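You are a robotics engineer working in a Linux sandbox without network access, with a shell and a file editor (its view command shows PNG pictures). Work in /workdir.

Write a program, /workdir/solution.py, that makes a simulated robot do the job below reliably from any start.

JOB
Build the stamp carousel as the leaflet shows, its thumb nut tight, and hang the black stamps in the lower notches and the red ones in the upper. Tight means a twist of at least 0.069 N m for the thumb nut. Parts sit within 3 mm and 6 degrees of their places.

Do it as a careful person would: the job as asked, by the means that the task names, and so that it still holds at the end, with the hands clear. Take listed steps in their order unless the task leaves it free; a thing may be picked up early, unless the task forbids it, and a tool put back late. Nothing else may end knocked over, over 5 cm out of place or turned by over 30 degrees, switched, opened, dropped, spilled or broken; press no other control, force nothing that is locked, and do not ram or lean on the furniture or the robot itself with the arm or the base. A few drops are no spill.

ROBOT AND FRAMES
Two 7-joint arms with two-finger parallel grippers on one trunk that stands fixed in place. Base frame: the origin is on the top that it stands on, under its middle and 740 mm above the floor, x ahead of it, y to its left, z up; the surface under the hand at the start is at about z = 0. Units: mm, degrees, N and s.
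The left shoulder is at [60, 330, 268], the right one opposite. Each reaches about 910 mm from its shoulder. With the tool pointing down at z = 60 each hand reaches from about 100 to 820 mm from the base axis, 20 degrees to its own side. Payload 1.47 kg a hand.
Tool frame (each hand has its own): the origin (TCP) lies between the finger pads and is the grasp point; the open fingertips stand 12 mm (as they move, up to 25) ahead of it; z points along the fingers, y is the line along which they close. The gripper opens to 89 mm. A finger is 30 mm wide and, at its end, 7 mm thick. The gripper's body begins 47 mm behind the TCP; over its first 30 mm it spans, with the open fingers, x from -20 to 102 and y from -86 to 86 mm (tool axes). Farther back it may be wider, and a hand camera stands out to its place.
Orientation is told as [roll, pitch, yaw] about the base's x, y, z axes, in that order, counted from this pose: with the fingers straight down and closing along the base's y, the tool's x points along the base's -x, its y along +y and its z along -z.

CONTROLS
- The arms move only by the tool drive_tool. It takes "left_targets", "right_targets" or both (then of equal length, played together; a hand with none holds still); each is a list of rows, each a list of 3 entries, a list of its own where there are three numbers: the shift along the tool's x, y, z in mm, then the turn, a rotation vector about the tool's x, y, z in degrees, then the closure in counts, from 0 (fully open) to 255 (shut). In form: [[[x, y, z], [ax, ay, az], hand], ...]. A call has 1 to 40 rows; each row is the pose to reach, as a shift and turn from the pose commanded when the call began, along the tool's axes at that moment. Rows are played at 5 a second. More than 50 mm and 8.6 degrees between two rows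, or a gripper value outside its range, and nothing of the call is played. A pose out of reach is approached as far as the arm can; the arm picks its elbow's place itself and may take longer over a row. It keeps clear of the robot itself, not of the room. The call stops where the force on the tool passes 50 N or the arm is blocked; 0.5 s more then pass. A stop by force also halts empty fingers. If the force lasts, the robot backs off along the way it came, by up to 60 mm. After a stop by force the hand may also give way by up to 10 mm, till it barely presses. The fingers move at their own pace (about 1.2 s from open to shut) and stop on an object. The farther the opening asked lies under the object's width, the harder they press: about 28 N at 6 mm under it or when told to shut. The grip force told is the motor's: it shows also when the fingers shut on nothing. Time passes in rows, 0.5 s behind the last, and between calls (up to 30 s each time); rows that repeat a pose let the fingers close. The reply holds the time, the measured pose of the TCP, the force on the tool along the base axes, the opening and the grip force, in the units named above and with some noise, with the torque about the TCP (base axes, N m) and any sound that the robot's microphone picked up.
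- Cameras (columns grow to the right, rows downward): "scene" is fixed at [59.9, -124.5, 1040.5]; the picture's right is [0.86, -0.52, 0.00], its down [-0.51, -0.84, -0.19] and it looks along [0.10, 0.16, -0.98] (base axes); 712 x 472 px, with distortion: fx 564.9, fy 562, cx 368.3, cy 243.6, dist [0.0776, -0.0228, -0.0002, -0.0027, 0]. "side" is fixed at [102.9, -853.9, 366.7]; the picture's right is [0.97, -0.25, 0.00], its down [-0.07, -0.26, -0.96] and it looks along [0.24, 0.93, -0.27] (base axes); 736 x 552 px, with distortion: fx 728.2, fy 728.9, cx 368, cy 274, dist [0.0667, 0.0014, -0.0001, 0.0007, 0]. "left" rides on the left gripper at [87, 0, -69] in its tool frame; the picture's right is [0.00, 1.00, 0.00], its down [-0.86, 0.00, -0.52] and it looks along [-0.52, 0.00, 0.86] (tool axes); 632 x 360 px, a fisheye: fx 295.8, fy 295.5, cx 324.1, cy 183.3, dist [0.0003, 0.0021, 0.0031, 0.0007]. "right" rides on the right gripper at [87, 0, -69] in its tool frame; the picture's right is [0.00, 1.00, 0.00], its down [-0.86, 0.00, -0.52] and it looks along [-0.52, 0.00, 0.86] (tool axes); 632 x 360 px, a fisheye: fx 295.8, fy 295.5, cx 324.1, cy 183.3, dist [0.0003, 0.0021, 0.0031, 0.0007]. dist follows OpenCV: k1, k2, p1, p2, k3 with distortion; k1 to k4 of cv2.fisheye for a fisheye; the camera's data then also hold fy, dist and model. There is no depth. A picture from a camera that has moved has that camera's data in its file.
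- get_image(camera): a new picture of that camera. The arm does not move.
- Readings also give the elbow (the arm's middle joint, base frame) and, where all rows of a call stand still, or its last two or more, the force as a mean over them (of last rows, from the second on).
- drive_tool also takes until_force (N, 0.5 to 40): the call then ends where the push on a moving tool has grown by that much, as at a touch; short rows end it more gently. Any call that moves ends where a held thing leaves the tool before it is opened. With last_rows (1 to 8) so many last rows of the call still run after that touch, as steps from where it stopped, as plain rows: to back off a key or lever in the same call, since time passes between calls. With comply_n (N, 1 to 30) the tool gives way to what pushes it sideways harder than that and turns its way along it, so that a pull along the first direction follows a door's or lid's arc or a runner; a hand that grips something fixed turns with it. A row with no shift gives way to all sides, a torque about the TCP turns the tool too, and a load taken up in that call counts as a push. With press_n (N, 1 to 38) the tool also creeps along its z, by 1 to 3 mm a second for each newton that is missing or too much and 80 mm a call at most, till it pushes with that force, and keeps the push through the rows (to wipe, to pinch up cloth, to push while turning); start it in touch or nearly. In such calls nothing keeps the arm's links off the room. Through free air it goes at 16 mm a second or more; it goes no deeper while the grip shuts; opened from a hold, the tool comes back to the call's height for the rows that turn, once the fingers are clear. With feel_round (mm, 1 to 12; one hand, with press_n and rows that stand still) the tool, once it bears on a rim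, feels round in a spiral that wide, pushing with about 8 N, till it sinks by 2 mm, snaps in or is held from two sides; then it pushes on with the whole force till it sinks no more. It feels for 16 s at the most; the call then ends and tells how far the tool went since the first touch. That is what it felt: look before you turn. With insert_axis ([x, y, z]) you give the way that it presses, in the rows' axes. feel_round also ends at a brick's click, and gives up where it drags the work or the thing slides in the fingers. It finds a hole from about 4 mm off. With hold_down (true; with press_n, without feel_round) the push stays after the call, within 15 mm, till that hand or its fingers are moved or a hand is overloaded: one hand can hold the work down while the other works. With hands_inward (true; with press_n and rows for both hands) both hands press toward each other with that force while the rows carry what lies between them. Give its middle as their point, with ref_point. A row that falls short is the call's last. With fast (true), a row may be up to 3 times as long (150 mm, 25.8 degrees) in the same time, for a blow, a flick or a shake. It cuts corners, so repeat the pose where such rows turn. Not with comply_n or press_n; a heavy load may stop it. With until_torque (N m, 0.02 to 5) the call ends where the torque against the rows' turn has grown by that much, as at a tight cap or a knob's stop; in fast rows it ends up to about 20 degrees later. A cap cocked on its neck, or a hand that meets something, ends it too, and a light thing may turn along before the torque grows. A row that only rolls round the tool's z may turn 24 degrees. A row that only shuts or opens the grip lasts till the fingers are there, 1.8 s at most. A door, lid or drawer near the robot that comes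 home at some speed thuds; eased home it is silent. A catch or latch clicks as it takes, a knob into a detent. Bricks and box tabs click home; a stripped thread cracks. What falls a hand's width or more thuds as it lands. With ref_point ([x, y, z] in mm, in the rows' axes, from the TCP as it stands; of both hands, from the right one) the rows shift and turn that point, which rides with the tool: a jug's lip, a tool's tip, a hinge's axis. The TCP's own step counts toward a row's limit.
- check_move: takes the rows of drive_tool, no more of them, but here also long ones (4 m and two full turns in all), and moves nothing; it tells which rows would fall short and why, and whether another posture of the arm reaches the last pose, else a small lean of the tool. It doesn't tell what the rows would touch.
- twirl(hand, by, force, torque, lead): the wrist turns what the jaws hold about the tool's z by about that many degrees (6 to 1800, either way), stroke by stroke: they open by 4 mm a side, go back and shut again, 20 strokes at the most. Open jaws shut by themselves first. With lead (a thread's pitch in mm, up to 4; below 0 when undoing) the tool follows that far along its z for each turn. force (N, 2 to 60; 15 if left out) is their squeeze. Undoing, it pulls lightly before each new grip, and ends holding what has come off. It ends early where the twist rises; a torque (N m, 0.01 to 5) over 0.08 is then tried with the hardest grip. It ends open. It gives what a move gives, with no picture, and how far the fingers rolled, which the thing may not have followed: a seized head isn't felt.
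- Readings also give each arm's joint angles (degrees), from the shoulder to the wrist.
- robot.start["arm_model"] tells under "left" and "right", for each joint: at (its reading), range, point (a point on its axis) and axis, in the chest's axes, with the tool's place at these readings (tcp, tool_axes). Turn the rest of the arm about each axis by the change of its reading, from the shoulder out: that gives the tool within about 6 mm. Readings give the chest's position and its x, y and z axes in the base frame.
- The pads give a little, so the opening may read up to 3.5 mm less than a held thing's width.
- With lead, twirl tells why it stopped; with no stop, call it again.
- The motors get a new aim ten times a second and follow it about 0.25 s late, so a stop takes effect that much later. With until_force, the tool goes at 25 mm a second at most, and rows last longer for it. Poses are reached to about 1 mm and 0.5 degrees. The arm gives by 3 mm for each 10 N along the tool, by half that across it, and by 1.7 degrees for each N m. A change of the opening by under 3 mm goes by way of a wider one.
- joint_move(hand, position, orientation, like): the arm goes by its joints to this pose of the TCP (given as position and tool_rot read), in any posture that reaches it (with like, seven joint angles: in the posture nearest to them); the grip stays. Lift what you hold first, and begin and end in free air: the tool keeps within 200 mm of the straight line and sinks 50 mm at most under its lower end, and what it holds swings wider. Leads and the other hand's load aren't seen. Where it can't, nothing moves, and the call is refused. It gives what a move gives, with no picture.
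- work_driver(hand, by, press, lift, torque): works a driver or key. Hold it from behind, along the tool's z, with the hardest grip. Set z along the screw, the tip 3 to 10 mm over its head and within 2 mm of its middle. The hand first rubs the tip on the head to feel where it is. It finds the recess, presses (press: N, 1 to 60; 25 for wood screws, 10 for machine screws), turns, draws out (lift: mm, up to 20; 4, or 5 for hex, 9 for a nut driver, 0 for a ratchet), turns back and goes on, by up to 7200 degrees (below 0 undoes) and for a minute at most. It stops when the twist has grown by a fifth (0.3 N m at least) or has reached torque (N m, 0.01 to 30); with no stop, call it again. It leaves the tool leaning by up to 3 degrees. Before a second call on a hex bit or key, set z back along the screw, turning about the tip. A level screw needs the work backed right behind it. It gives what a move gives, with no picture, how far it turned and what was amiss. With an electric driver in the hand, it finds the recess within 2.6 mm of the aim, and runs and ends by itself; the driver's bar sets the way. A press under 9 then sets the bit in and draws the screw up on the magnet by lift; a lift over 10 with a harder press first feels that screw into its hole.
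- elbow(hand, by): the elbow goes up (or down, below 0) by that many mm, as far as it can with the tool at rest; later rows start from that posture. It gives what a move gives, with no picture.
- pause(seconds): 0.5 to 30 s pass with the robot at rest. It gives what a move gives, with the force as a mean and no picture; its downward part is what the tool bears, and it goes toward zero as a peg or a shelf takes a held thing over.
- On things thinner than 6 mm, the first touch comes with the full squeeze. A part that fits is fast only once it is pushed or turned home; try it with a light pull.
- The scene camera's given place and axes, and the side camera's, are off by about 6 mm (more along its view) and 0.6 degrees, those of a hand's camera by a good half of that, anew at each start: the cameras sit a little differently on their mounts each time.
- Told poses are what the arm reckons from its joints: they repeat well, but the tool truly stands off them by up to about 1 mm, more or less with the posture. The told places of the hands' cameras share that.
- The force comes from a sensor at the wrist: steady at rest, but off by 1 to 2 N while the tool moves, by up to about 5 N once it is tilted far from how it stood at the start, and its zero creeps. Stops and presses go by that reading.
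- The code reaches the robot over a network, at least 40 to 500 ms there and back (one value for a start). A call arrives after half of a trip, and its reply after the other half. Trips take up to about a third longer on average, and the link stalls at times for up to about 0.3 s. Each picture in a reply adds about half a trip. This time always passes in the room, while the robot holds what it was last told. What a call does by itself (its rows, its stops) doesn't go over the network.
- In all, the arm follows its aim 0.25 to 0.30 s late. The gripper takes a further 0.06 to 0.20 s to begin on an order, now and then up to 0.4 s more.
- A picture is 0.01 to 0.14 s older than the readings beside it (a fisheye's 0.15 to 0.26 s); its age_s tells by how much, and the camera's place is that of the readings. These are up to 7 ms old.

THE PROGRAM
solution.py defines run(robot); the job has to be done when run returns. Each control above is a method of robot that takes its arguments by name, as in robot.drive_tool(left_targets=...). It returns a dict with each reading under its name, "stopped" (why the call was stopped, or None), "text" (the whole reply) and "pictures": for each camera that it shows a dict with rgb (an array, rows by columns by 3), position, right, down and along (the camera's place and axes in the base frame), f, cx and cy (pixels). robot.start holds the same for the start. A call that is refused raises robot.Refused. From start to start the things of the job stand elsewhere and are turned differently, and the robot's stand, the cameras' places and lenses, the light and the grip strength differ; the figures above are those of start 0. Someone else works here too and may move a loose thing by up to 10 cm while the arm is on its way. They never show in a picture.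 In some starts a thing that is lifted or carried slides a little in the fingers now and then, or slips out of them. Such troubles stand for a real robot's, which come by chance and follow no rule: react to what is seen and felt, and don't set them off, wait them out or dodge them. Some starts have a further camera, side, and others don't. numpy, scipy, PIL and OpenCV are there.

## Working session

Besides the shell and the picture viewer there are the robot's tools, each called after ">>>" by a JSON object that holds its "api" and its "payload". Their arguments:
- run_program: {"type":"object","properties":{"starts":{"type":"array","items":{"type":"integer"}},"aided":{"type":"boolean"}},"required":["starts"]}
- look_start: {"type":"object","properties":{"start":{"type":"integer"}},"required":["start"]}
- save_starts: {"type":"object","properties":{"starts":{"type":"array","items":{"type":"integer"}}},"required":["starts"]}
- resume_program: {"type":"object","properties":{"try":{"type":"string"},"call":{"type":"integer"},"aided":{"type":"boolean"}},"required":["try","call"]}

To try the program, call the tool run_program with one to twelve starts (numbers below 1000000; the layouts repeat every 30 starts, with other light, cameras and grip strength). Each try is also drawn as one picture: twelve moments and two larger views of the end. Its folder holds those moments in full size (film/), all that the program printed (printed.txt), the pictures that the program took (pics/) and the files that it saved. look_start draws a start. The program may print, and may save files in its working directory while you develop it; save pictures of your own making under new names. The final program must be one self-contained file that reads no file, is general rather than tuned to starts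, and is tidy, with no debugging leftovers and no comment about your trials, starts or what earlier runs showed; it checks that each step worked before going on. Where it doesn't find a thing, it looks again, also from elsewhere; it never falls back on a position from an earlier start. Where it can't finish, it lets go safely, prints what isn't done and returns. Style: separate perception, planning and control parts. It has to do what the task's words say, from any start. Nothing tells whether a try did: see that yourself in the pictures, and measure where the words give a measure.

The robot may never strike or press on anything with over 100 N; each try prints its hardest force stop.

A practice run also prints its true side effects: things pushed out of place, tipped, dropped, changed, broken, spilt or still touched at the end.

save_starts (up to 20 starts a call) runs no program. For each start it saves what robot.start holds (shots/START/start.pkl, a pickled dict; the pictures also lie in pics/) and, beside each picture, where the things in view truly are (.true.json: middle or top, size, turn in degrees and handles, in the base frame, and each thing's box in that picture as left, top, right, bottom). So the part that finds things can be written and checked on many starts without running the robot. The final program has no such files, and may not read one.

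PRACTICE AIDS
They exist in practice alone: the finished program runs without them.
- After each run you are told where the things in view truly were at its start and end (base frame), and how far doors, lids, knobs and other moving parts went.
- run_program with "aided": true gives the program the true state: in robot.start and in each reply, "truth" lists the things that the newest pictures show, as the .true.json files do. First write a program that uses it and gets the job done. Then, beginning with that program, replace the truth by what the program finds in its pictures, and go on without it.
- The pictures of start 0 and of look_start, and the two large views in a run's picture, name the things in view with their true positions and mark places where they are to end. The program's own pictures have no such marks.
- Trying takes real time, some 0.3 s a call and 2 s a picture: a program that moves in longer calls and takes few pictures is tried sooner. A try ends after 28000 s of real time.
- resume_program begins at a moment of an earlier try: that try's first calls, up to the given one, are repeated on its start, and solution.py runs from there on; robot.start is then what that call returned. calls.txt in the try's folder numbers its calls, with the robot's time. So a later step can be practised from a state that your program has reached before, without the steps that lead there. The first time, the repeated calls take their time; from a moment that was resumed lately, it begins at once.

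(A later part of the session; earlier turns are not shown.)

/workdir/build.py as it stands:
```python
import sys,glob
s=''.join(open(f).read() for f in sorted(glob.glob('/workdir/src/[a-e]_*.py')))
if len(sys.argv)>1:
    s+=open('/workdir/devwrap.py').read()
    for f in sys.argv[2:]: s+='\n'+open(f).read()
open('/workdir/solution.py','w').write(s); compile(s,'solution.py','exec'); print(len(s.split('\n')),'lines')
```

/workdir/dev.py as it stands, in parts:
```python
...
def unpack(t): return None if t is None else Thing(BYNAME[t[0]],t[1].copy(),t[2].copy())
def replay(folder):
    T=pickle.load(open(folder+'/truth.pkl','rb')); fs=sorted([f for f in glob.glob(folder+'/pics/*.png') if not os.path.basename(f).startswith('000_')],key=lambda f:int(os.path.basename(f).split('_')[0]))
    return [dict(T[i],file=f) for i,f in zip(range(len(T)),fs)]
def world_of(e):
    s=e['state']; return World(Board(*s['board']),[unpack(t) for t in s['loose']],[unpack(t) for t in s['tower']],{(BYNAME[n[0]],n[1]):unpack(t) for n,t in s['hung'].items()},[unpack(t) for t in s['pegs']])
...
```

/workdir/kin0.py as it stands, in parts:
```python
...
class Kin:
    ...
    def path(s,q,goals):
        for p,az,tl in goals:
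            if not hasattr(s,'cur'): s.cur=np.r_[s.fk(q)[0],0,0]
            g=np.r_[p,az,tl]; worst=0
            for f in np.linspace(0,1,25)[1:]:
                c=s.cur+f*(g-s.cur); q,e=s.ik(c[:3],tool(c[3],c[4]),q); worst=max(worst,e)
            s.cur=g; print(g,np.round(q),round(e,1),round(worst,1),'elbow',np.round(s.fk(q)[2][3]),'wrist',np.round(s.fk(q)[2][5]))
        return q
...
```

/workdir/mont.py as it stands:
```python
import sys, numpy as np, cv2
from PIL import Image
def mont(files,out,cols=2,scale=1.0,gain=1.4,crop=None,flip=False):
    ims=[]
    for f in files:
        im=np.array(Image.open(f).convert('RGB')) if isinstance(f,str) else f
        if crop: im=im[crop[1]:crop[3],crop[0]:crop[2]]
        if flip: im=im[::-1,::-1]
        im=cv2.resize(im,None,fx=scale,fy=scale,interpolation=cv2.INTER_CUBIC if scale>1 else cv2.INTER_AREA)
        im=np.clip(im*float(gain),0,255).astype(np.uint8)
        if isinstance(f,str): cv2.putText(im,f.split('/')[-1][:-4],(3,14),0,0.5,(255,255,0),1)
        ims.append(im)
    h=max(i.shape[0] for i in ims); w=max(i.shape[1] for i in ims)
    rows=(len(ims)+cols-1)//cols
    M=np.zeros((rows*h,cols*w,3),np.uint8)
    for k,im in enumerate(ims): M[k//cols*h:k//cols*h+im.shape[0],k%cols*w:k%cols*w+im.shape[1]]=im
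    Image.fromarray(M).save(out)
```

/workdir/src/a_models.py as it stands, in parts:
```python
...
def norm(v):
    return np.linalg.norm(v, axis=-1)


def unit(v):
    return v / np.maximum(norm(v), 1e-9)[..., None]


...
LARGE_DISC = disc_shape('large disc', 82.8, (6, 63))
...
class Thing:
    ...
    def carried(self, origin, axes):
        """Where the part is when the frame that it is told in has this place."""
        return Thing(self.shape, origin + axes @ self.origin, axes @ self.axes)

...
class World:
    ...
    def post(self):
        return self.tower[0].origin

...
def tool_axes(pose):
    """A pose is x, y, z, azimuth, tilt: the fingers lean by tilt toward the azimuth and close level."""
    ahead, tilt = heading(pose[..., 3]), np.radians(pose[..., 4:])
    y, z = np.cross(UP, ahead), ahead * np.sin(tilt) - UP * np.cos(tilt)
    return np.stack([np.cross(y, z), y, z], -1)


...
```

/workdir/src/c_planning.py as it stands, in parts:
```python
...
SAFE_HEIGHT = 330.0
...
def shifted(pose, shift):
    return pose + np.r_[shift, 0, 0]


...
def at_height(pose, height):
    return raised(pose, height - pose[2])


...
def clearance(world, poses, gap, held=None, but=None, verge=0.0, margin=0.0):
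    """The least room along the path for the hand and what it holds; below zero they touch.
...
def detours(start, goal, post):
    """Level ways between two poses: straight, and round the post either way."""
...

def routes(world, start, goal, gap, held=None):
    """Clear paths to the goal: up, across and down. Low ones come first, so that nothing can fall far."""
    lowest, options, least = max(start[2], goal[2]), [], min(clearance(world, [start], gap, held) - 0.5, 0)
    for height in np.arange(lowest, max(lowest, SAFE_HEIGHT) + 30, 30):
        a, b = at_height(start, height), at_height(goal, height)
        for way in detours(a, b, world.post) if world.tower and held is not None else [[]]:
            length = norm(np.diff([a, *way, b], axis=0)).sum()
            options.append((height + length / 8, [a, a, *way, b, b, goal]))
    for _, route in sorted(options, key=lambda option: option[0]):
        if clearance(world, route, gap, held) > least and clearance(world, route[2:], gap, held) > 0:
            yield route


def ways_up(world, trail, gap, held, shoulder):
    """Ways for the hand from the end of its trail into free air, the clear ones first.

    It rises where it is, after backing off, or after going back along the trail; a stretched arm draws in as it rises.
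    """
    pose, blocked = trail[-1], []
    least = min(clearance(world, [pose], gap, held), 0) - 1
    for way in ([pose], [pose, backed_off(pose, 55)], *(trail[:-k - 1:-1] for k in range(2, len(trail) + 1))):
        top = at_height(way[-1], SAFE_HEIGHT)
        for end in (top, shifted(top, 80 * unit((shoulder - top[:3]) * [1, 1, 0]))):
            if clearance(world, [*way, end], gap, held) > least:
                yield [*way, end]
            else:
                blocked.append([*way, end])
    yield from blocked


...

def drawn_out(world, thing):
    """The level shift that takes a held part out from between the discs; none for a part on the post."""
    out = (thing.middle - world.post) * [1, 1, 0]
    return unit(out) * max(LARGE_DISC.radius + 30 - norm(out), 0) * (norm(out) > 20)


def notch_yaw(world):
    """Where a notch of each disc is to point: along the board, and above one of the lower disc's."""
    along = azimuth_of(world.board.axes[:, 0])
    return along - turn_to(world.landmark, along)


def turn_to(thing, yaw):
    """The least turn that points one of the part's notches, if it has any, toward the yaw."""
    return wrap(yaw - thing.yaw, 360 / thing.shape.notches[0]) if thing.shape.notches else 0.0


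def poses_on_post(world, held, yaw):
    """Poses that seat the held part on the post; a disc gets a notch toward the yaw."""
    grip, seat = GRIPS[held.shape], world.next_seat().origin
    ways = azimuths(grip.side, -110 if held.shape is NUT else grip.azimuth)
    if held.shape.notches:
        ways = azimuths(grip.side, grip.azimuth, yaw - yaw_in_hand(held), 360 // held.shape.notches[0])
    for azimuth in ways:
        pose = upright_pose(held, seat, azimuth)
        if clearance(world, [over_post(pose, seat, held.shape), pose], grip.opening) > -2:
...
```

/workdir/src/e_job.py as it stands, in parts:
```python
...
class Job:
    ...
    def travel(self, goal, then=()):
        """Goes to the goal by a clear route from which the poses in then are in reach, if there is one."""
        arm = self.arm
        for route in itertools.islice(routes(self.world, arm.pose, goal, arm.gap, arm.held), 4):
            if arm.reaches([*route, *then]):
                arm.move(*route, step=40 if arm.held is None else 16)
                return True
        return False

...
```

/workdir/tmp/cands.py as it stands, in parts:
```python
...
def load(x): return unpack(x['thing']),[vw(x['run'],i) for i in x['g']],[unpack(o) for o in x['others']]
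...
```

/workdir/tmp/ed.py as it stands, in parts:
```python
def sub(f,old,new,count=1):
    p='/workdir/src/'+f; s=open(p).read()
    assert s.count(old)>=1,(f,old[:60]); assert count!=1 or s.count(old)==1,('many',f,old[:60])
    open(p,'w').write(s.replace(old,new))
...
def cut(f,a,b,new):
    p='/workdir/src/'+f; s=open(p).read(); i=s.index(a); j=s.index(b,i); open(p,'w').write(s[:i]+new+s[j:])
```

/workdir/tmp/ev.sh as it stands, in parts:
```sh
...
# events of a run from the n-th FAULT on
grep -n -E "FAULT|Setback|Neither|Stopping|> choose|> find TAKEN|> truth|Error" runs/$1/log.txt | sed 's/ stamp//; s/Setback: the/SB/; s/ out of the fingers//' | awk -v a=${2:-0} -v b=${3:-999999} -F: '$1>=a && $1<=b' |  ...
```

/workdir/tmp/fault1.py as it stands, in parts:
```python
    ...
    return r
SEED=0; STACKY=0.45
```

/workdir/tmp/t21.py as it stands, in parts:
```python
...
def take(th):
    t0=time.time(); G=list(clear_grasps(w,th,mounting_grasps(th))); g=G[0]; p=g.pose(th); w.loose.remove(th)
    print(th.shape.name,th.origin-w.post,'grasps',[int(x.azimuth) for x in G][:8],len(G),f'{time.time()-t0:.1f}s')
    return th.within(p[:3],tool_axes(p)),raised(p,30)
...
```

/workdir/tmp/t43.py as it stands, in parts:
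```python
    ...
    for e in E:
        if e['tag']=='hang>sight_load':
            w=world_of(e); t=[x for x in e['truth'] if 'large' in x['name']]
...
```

View /workdir/runs/031_start122/film.png

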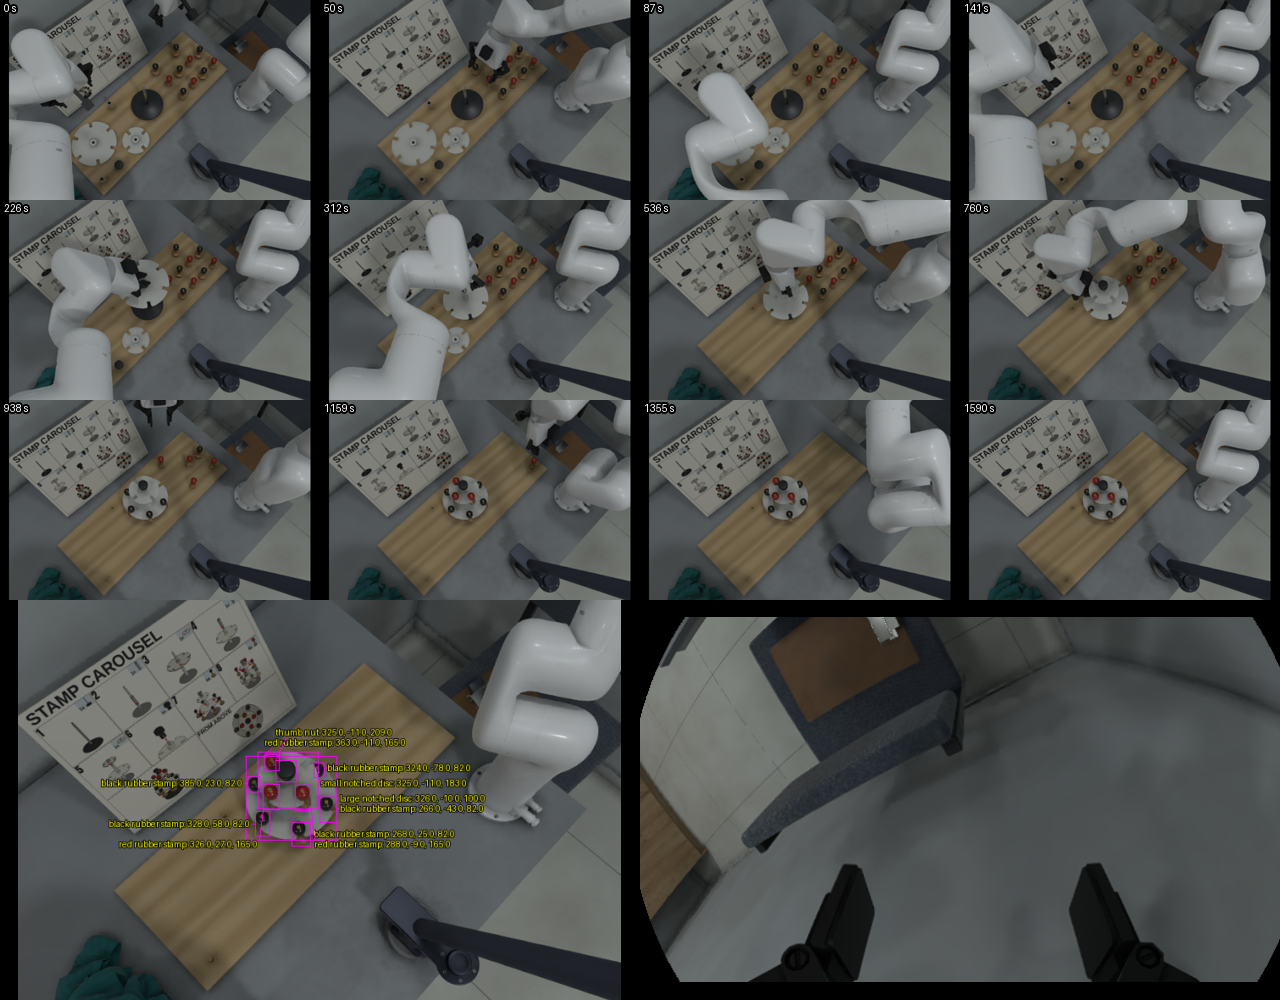

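```bash
cd /workdir && export OMP_NUM_THREADS=1 && cat > tmp/e19.py <<'E'
from ed import *
cut(C,'def routes(world, start, goal, gap, held=None):','def ways_up(','''def drawn_out(world, thing):
    """The level shift that takes a held part out from between the discs; none for a part on the post."""
    out = (thing.middle - world.post) * [1, 1, 0]
    return unit(out) * max(LARGE_DISC.radius + 30 - norm(out), 0) * (norm(out) > 20)


def routes(world, start, goal, gap, held=None):
    """Clear paths to the goal: up, across and down.

    Low ones come first, so that nothing can fall far; a stamp climbs to the upper disc only when it is in front of it.
    """
    front = goal if held is None else shifted(goal, drawn_out(world, held.carried(goal[:3], tool_axes(goal))))
    lowest = start[2] if norm(front - goal) > 5 else max(start[2], goal[2])
    options, least = [], min(clearance(world, [start], gap, held) - 0.5, 0)
    for height in np.arange(lowest, max(lowest, SAFE_HEIGHT) + 30, 30):
        a, b = at_height(start, height), at_height(front, height)
        for way in [[]] if held is None else detours(a, b, world.post):
            length = norm(np.diff([a, *way, b], axis=0)).sum()
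            options.append((height + length / 8, [a, a, *way, b, b, front, goal]))
    for _, route in sorted(options, key=lambda option: option[0]):
        if clearance(world, route, gap, held) > least and clearance(world, route[2:], gap, held) > 0:
            yield route


''')
s=open(C).read(); old='''def drawn_out(world, thing):
    """The level shift that takes a held part out from between the discs; none for a part on the post."""
    out = (thing.middle - world.post) * [1, 1, 0]
    return unit(out) * max(LARGE_DISC.radius + 30 - norm(out), 0) * (norm(out) > 20)


def notch_yaw'''
sub(C,old,'def notch_yaw')
sub(J,'routes(self.world, arm.pose, goal, arm.gap, arm.held), 4)','routes(self.world, arm.pose, goal, arm.gap, arm.held), 8)')
E
cat tmp/ed.py; cd tmp && python3 e19.py && cd .. && grep -n "def drawn_out\|def ways_up\|def routes" src/c_planning.py && cat > tmp/t55.py <<'E'
import sys; sys.path.insert(0,"."); from dev import *
for r in ('runs/031_start112','runs/031_start120','runs/031_start121'):
    E=replay(r)
    for i,e in enumerate(E):
        if e['tag']=='hang>sight_load':
            w=world_of(e); held=unpack(e['state']['arms']['right']['held'])
            L=open(r+'/log.txt').read().split('\n'); k=[j for j,l in enumerate(L) if l.startswith(f"{e['n']} IMAGE")][0]
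            P=[np.array(l.split(' F ')[0].split()[-1].split(','),float) for l in L[k-8:k] if ' r drive' in l]
            goal=P[-1]; start=[p for p in P if abs(p[2]-122)<3][0]
            t0=time.time(); R=list(itertools.islice(routes(w,start,goal,24,held),8))
            print(held.shape.name[:3],start.round(),goal.round(),[(round(x[0][2]),round(norm(np.diff(x,axis=0)[:,:3]).sum())) for x in R[:5]],f'{time.time()-t0:.1f}s')
E
python3 tmp/t55.py; awk '$1>1040' runs/030_start110/calls.txt | awk '{printf "%s:%.0f%s ", $1,$2-p,substr($4,1,2); p=$2}'
```

```text
def sub(f,old,new,count=1):
    p='/workdir/src/'+f; s=open(p).read()
    assert s.count(old)>=1,(f,old[:60]); assert count!=1 or s.count(old)==1,('many',f,old[:60])
    open(p,'w').write(s.replace(old,new))
A,B,C,D,J='a_models.py','b_vision.py','c_planning.py','d_control.py','e_job.py'
def cut(f,a,b,new):
    p='/workdir/src/'+f; s=open(p).read(); i=s.index(a); j=s.index(b,i); open(p,'w').write(s[:i]+new+s[j:])Traceback (most recent call last):
  File "/workdir/tmp/e19.py", line 27, in <module>
    s=open(C).read(); old='''def drawn_out(world, thing):
      ~~~~^^^
FileNotFoundError: [Errno 2] No such file or directory: 'c_planning.py'
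python3.13: can't open file '/workdir/tmp/tmp/t55.py': [Errno 2] No such file or directory
awk: fatal: cannot open file `runs/030_start110/calls.txt' for reading: No such file or directory
```

```bash
cd /workdir/tmp && export OMP_NUM_THREADS=1 && cat > e20.py <<'E'
from ed import *
old='''def drawn_out(world, thing):
    """The level shift that takes a held part out from between the discs; none for a part on the post."""
    out = (thing.middle - world.post) * [1, 1, 0]
    return unit(out) * max(LARGE_DISC.radius + 30 - norm(out), 0) * (norm(out) > 20)


def notch_yaw'''
sub(C,old,'def notch_yaw')
sub(J,'routes(self.world, arm.pose, goal, arm.gap, arm.held), 4)','routes(self.world, arm.pose, goal, arm.gap, arm.held), 8)')
E
python3 e20.py; cd /workdir && grep -n "def drawn_out\|def ways_up\|def routes" src/c_planning.py && cat > tmp/t55.py <<'E'
import sys; sys.path.insert(0,"."); from dev import *
for r in ('runs/031_start112','runs/031_start120','runs/031_start121'):
    E=replay(r)
    for i,e in enumerate(E):
        if e['tag']=='hang>sight_load':
            w=world_of(e); held=unpack(e['state']['arms']['right']['held'])
            L=open(r+'/log.txt').read().split('\n'); k=[j for j,l in enumerate(L) if l.startswith(f"{e['n']} IMAGE")][0]
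            P=[np.array(l.split(' F ')[0].split()[-1].split(','),float) for l in L[k-8:k] if ' r drive' in l]
            goal=P[-1]; start=[p for p in P if abs(p[2]-122)<3][0]
            t0=time.time(); R=list(itertools.islice(routes(w,start,goal,24,held),8))
            print(held.shape.name[:3],start.round(),goal.round(),[(round(x[0][2]),round(norm(np.diff(x,axis=0)[:,:3]).sum())) for x in R[:5]],f'{time.time()-t0:.1f}s')
E
python3 tmp/t55.py; awk '$1>1040' runs/030_start110/calls.txt | awk '{printf "%s:%.0f%s ", $1,$2-p,substr($4,1,2); p=$2}'
```

```text
160:def drawn_out(world, thing):
166:def routes(world, start, goal, gap, held=None):
184:def ways_up(world, trail, gap, held, shoulder):
bla [ 355. -140.  123. -180.   15.] [ 381.   40.  135. -152.   15.] [(135, 230), (135, 230), (165, 260), (165, 260), (195, 243)] 0.2s
bla [ 204. -139.  123. -180.   15.] [285. 101. 137. -92.  15.] [(167, 547), (197, 439), (167, 547), (197, 577), (227, 469)] 0.7s
bla [ 279. -199.  122. -180.   15.] [182.  47. 134. -32.  15.] [(164, 378), (134, 655), (134, 655), (194, 408), (164, 685)] 0.6s
bla [ 353. -260.  122. -180.   15.] [178. -68. 135.  28.  15.] [(165, 290), (165, 334), (195, 320), (165, 334), (195, 364)] 0.5s
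bla [ 203. -259.  122. -180.   15.] [ 378.  -74.  135. -212.   15.] [(165, 284), (165, 326), (165, 326), (195, 314), (195, 356)] 0.3s
bla [ 278. -320.  123. -180.   15.] [ 277. -129.  136. -272.   15.] [(166, 221), (166, 221), (166, 221), (196, 251), (196, 251)] 0.2s
red [ 364. -179.  122. -180.   15.] [ 366.  -18.  218. -182.   15.] [(122, 289), (122, 316), (122, 316), (152, 259), (152, 286)] 0.2s
red [ 204. -199.  122. -180.   15.] [284.  69. 219. -93.  15.] [(122, 598), (122, 703), (152, 568), (122, 703), (152, 673)] 0.7s
red [ 279. -259.  122. -180.   15.] [196. -10. 220.  -3.  15.] [(182, 343), (212, 313), (242, 329), (272, 359), (302, 389)] 1.3s
red [ 203. -319.  122. -180.   15.] [ 277.  -98.  219. -273.   15.] [(122, 332), (122, 333), (122, 333), (152, 302), (152, 303)] 0.2s
bla [ 353. -137.  122. -180.   15.] [ 372.  -70.  134. -208.   16.] [(134, 71), (134, 90), (134, 90), (164, 101), (164, 120)] 0.1s
bla [ 204. -145.  122. -180.   15.] [ 369.   44.  134. -148.   15.] [(164, 404), (164, 404), (194, 434), (194, 580), (194, 434)] 0.7s
bla [ 281. -201.  122. -180.   15.] [268.  98. 135. -88.  15.] [(135, 498), (135, 498), (165, 528), (165, 536), (165, 528)] 0.7s
bla [ 359. -258.  123. -180.   15.] [169.  38. 136. -28.  15.] [(166, 517), (196, 547), (166, 783), (226, 577), (196, 813)] 0.9s
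1041:1527pa 1042:0ge 1043:0ch 1044:3dr 1045:1pa 1046:0ge 1047:0ch 1048:4dr 1049:1pa 1050:0ge 1051:7ch 1052:1dr 1053:3jo 1054:0ch 1055:2dr 1056:1pa 1057:0ge 1058:0ch 1059:5dr 1060:1pa 1061:0ge 1062:0ch 1063:1dr 1064:6jo 1065:0ch 1066:0ch 1067:2dr 1068:5dr 1069:2dr 1070:1pa 1071:0ge 1072:2dr 1073:1pa 1074:0ge 1075:3dr 1076:1pa 1077:0ge 1078:1dr 1079:2dr 1080:1dr 1081:0ch 1082:5dr 1083:3dr 1084:1dr 1085:2dr 1086:0ch 1087:2dr 1088:2dr 1089:2jo 1090:0ch 1091:2dr 1092:1pa 1093:0ge 1094:0ch 1095:4dr 1096:1pa 1097:0ge 1098:0ch 1099:4dr 1100:1pa 1101:0ge 1102:9ch 1103:1dr 1104:3jo 1105:0ch 1106:2dr 1107:1pa 1108:0ge 1109:0ch 1110:5dr 1111:1pa 1112:0ge 1113:0ch 1114:1dr 1115:6jo 1116:0ch 1117:2dr 1118:1dr 1119:2dr 1120:1pa 1121:0ge 1122:2dr 1123:1pa 1124:0ge 1125:2dr 1126:1pa 1127:0ge 1128:1dr 1129:2dr 1130:1dr 1131:0ch 1132:0ch 1133:0ch 1134:0ch 1135:0ch 1136:4dr 1137:3dr 1138:1dr 1139:2dr 1140:0ch 1141:2dr 1142:2dr 1143:1jo 1144:0ch 1145:2dr 1146:1pa 1147:0ge 1148:0ch 1149:4dr 1150:1pa 1151:0ge 1152:0ch 1153:3dr 1154:1pa 1155:0ge 1156:9ch 1157:1dr 1158:3jo 1159:0ch 1160:2dr 1161:1pa 1162:0ge 1163:0ch 1164:5dr 1165:1pa 1166:0ge 1167:0ch 1168:1dr 1169:3jo 1170:0ch 1171:2dr 1172:1dr 1173:2dr 1174:1pa 1175:0ge 1176:1dr 1177:1pa 1178:0ge 1179:2dr 1180:1pa 1181:0ge 1182:1dr 1183:2dr 1184:1dr 1185:0ch 1186:5dr 1187:1pa 1188:0ge 1189:1dr 1190:2dr 1191:1dr 1192:1dr 1193:2dr 1194:1dr 1195:1pa 1196:0ge 1197:0ch 1198:1dr 1199:2dr 1200:4jo 1201:0ch 1202:2dr 1203:1pa 1204:0ge 1205:0ch 1206:5dr 1207:1pa 1208:0ge 1209:0ch 1210:1dr 1211:1jo 1212:0ch 1213:2dr 1214:1pa 1215:0ge 1216:0ch 1217:4dr 1218:1pa 1219:0ge 1220:0ch 1221:4dr 1222:1pa 1223:0ge 1224:1ch 1225:2dr 1226:2jo 1227:3jo Traceback (most recent call last):
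  File "/workdir/tmp/t55.py", line 9, in <module>
    goal=P[-1]; start=[p for p in P if abs(p[2]-122)<3][0]
                      ~~~~~~~~~~~~~~~~~~~~~~~~~~~~~~~~~^^^
IndexError: list index out of range
```

```bash
cd /workdir/tmp && export OMP_NUM_THREADS=1 && cat > e21.py <<'E'
from ed import *
cut(C,'    front = goal if held is None','    for _, route in sorted(options','''    outside = goal if held is None else shifted(goal, drawn_out(world, held.carried(goal[:3], tool_axes(goal))))
    lowest = start[2] if norm(outside - goal) > 5 else max(start[2], goal[2])
    options, least = [], min(clearance(world, [start], gap, held) - 0.5, 0)
    for height in np.arange(lowest, max(lowest, SAFE_HEIGHT) + 30, 30):
        front = outside if height < goal[2] else goal
        a, b = at_height(start, height), at_height(front, height)
        for way in [[]] if held is None else detours(a, b, world.post):
            length = norm(np.diff([a, *way, b], axis=0)).sum()
            options.append((height + length / 8, [a, a, *way, b, b, front, goal]))
''')
E
python3 e21.py; cd /workdir; sed -i 's/L\[k-8:k\]/L[k-14:k]/; s/if abs(p\[2\]-122)<3\]\[0\]/if abs(p[2]-122)<3][-1]/; s/^            t0=time/            if held.shape is BLACK_STAMP: continue\n            t0=time/' tmp/t55.py; python3 tmp/t55.py;  awk '{a[NR]=$4; t[NR]=$2} END{for(i=2;i<NR;i++) if(a[i]=="pause" && a[i+1]!="get_image") print i,t[i-2],t[i-1],t[i],a[i-3],a[i-2],a[i-1],a[i+1],a[i+2]}' runs/030_start110/calls.txt; ls runs/030_start110/pics | tail -3
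```

```text
red [ 364. -179.  122. -180.   15.] [ 366.  -18.  218. -182.   15.] [(122, 289), (122, 316), (122, 316), (152, 259), (152, 286)] 0.2s
red [ 204. -199.  122. -180.   15.] [284.  69. 219. -93.  15.] [(122, 598), (122, 703), (152, 568), (122, 703), (152, 673)] 0.8s
red [ 279. -259.  122. -180.   15.] [196. -10. 220.  -3.  15.] [(182, 343), (212, 313), (242, 285), (272, 315), (302, 345)] 1.4s
red [ 203. -319.  122. -180.   15.] [ 277.  -98.  219. -273.   15.] [(122, 332), (122, 333), (122, 333), (152, 302), (152, 303)] 0.2s
red [ 368. -174.  123. -180.   15.] [ 355.  -12.  219. -177.   15.] [(123, 292), (123, 320), (123, 320), (153, 262), (153, 290)] 0.2s
red [ 206. -204.  122. -180.   15.] [266.  67. 217. -87.  15.] [(122, 713), (152, 559), (122, 713), (152, 683), (182, 529)] 0.7s
red [ 284. -260.  123. -180.   15.] [187. -20. 217. -12.  16.] [(183, 336), (213, 306), (243, 286), (273, 316), (303, 346)] 1.4s
red [ 212. -324.  122. -180.   15.] [ 276. -100.  218. -267.   15.] [(122, 331), (122, 332), (122, 332), (152, 301), (152, 302)] 0.2s
red [ 378. -182.  122. -180.   15.] [ 382.  -17.  218. -183.   15.] [(122, 295), (122, 324), (122, 324), (152, 265), (152, 294)] 0.2s
red [ 222. -197.  122. -180.   15.] [305.  69. 218. -94.  15.] [(122, 600), (122, 704), (152, 570), (152, 674), (182, 540)] 0.6s
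red [ 296. -258.  122. -180.   15.] [215.  -9. 217.  -3.  15.] [(122, 457), (122, 457), (152, 427), (182, 339), (152, 427)] 0.5s
red [ 220. -317.  123. -180.   15.] [ 294.  -98.  219. -273.   15.] [(123, 329), (123, 330), (123, 330), (153, 299), (153, 300)] 0.2s
321 584.5 586.8 587.9 get_image drive_tool drive_tool drive_tool drive_tool
393 668.7 668.7 669.9 drive_tool pause get_image drive_tool check_move
472 774.8 780.0 781.2 drive_tool check_move drive_tool drive_tool check_move
888 1337.7 1339.9 1341.0 drive_tool check_move drive_tool drive_tool check_move
933 1399.1 1399.2 1400.4 drive_tool pause get_image drive_tool check_move
977 1448.8 1449.7 1450.8 pause get_image drive_tool drive_tool check_move
989_right.png
999_right.json
999_right.png
```

```bash
cd /workdir && export OMP_NUM_THREADS=1 && sed -n '950,980p' runs/030_start110/calls.txt | tr '\n' ';'; echo; ls runs/030_start110/pics | grep -E "^9[5-9][0-9].*json" | tr '\n' ' '; python3 - <<'E'
import json,glob,cv2,numpy as np
import sys; sys.path.insert(0,'.')
from mont import mont
fs=[f for f in sorted(glob.glob('runs/030_start110/pics/9[6-9]?_right.json'))][:6]
for f in fs:
    d=json.load(open(f)); print(f[-14:],np.round(d['position']),np.round(d['along'],2),np.round(d['right'],2))
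mont([cv2.imread(f[:-4]+'png')[...,::-1] for f in fs],'tmp/m.png',cols=2,gain=1.4,scale=1)
E
```

```text
950 1421.9 s get_image;951 1422.2 s check_move;952 1423.1 s drive_tool;953 1425.8 s joint_move;954 1425.9 s check_move;955 1427.7 s drive_tool;956 1428.8 s pause;957 1428.8 s get_image;958 1429.0 s check_move;959 1434.2 s drive_tool;960 1435.3 s pause;961 1435.3 s get_image;962 1435.7 s check_move;963 1436.9 s drive_tool;964 1440.4 s joint_move;965 1440.5 s check_move;966 1440.6 s check_move;967 1440.7 s check_move;968 1442.7 s drive_tool;969 1443.7 s drive_tool;970 1445.4 s drive_tool;971 1446.5 s pause;972 1446.5 s get_image;973 1447.6 s drive_tool;974 1448.7 s pause;975 1448.8 s get_image;976 1449.7 s drive_tool;977 1450.8 s pause;978 1452.2 s drive_tool;979 1452.2 s check_move;980 1454.4 s drive_tool;
953_right.json 957_right.json 961_right.json 969_right.json 973_right.json 983_right.json 986_right.json 989_right.json 999_right.json 961_right.json [ 232. -402.  374.] [ 0.    0.36 -0.93] [-1.   -0.01 -0.  ]
969_right.json [311.  57. 362.] [-0.08 -0.43 -0.9 ] [ 0.98 -0.17 -0.  ]
973_right.json [323. -97. 361.] [-0.15  0.41 -0.9 ] [-0.94 -0.34 -0.01]
983_right.json [ 270. -340.  194.] [-0.66 -0.01 -0.75] [ 0.02 -1.    0.  ]
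986_right.json [ 305. -338.  104.] [-0.83 -0.02 -0.56] [ 0.03 -1.    0.  ]
989_right.json [ 307. -338.   65.] [-0.83 -0.02 -0.55] [ 0.02 -1.   -0.  ]
```

View /workdir/tmp/m.png

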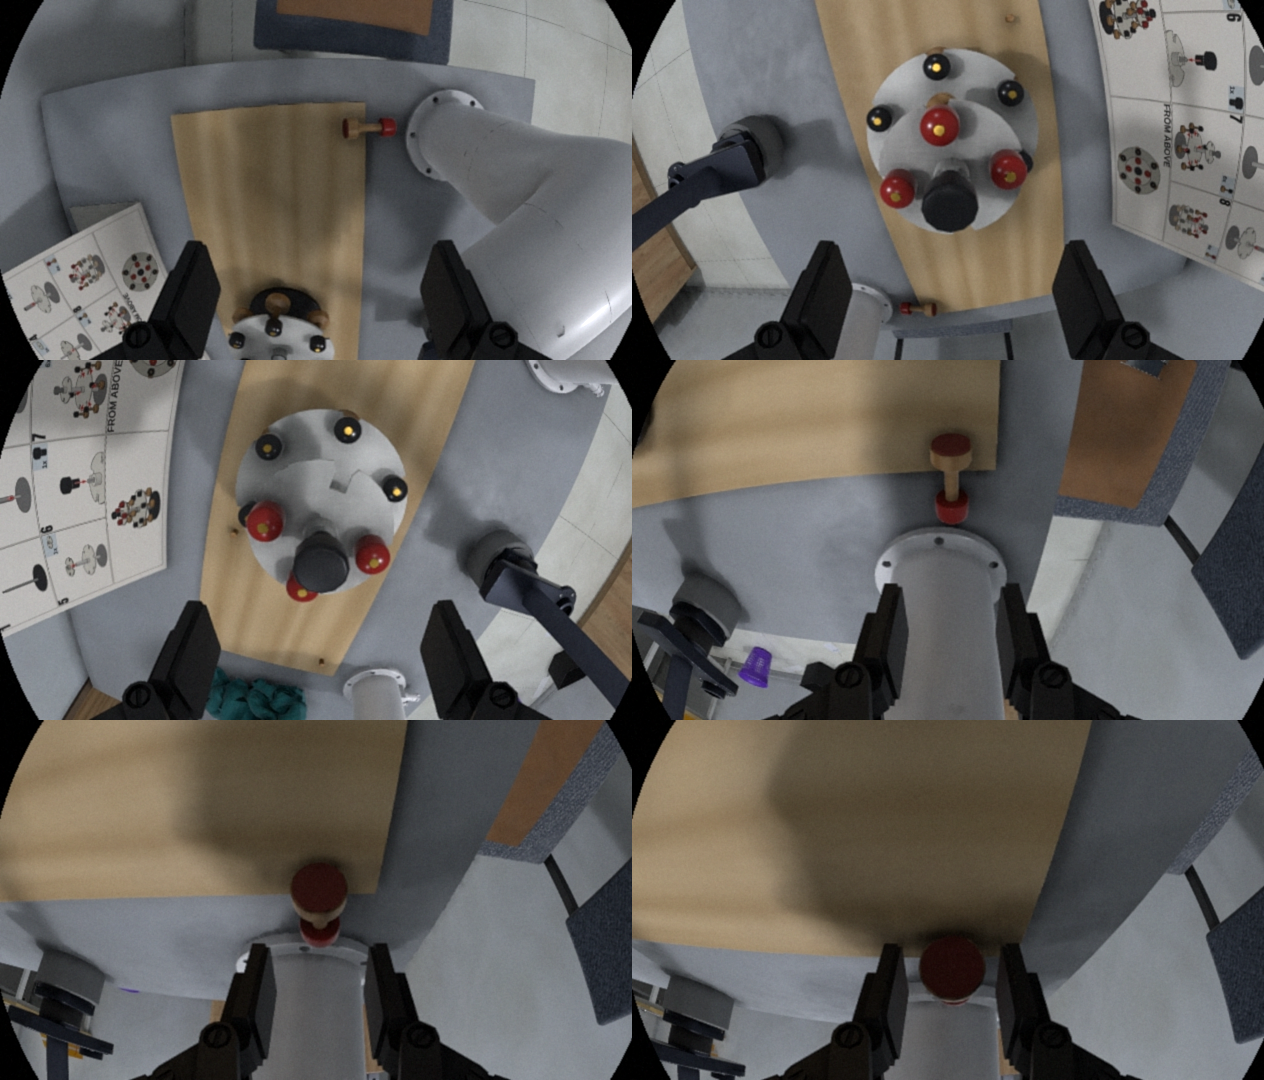

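```bash
cd /workdir && sed -i 's/^SEED=0; STACKY=0.45/SEED=5; STACKY=0.35/' tmp/fault1.py && python3 build.py dev tmp/fault1.py
```

```text
2137 lines
```

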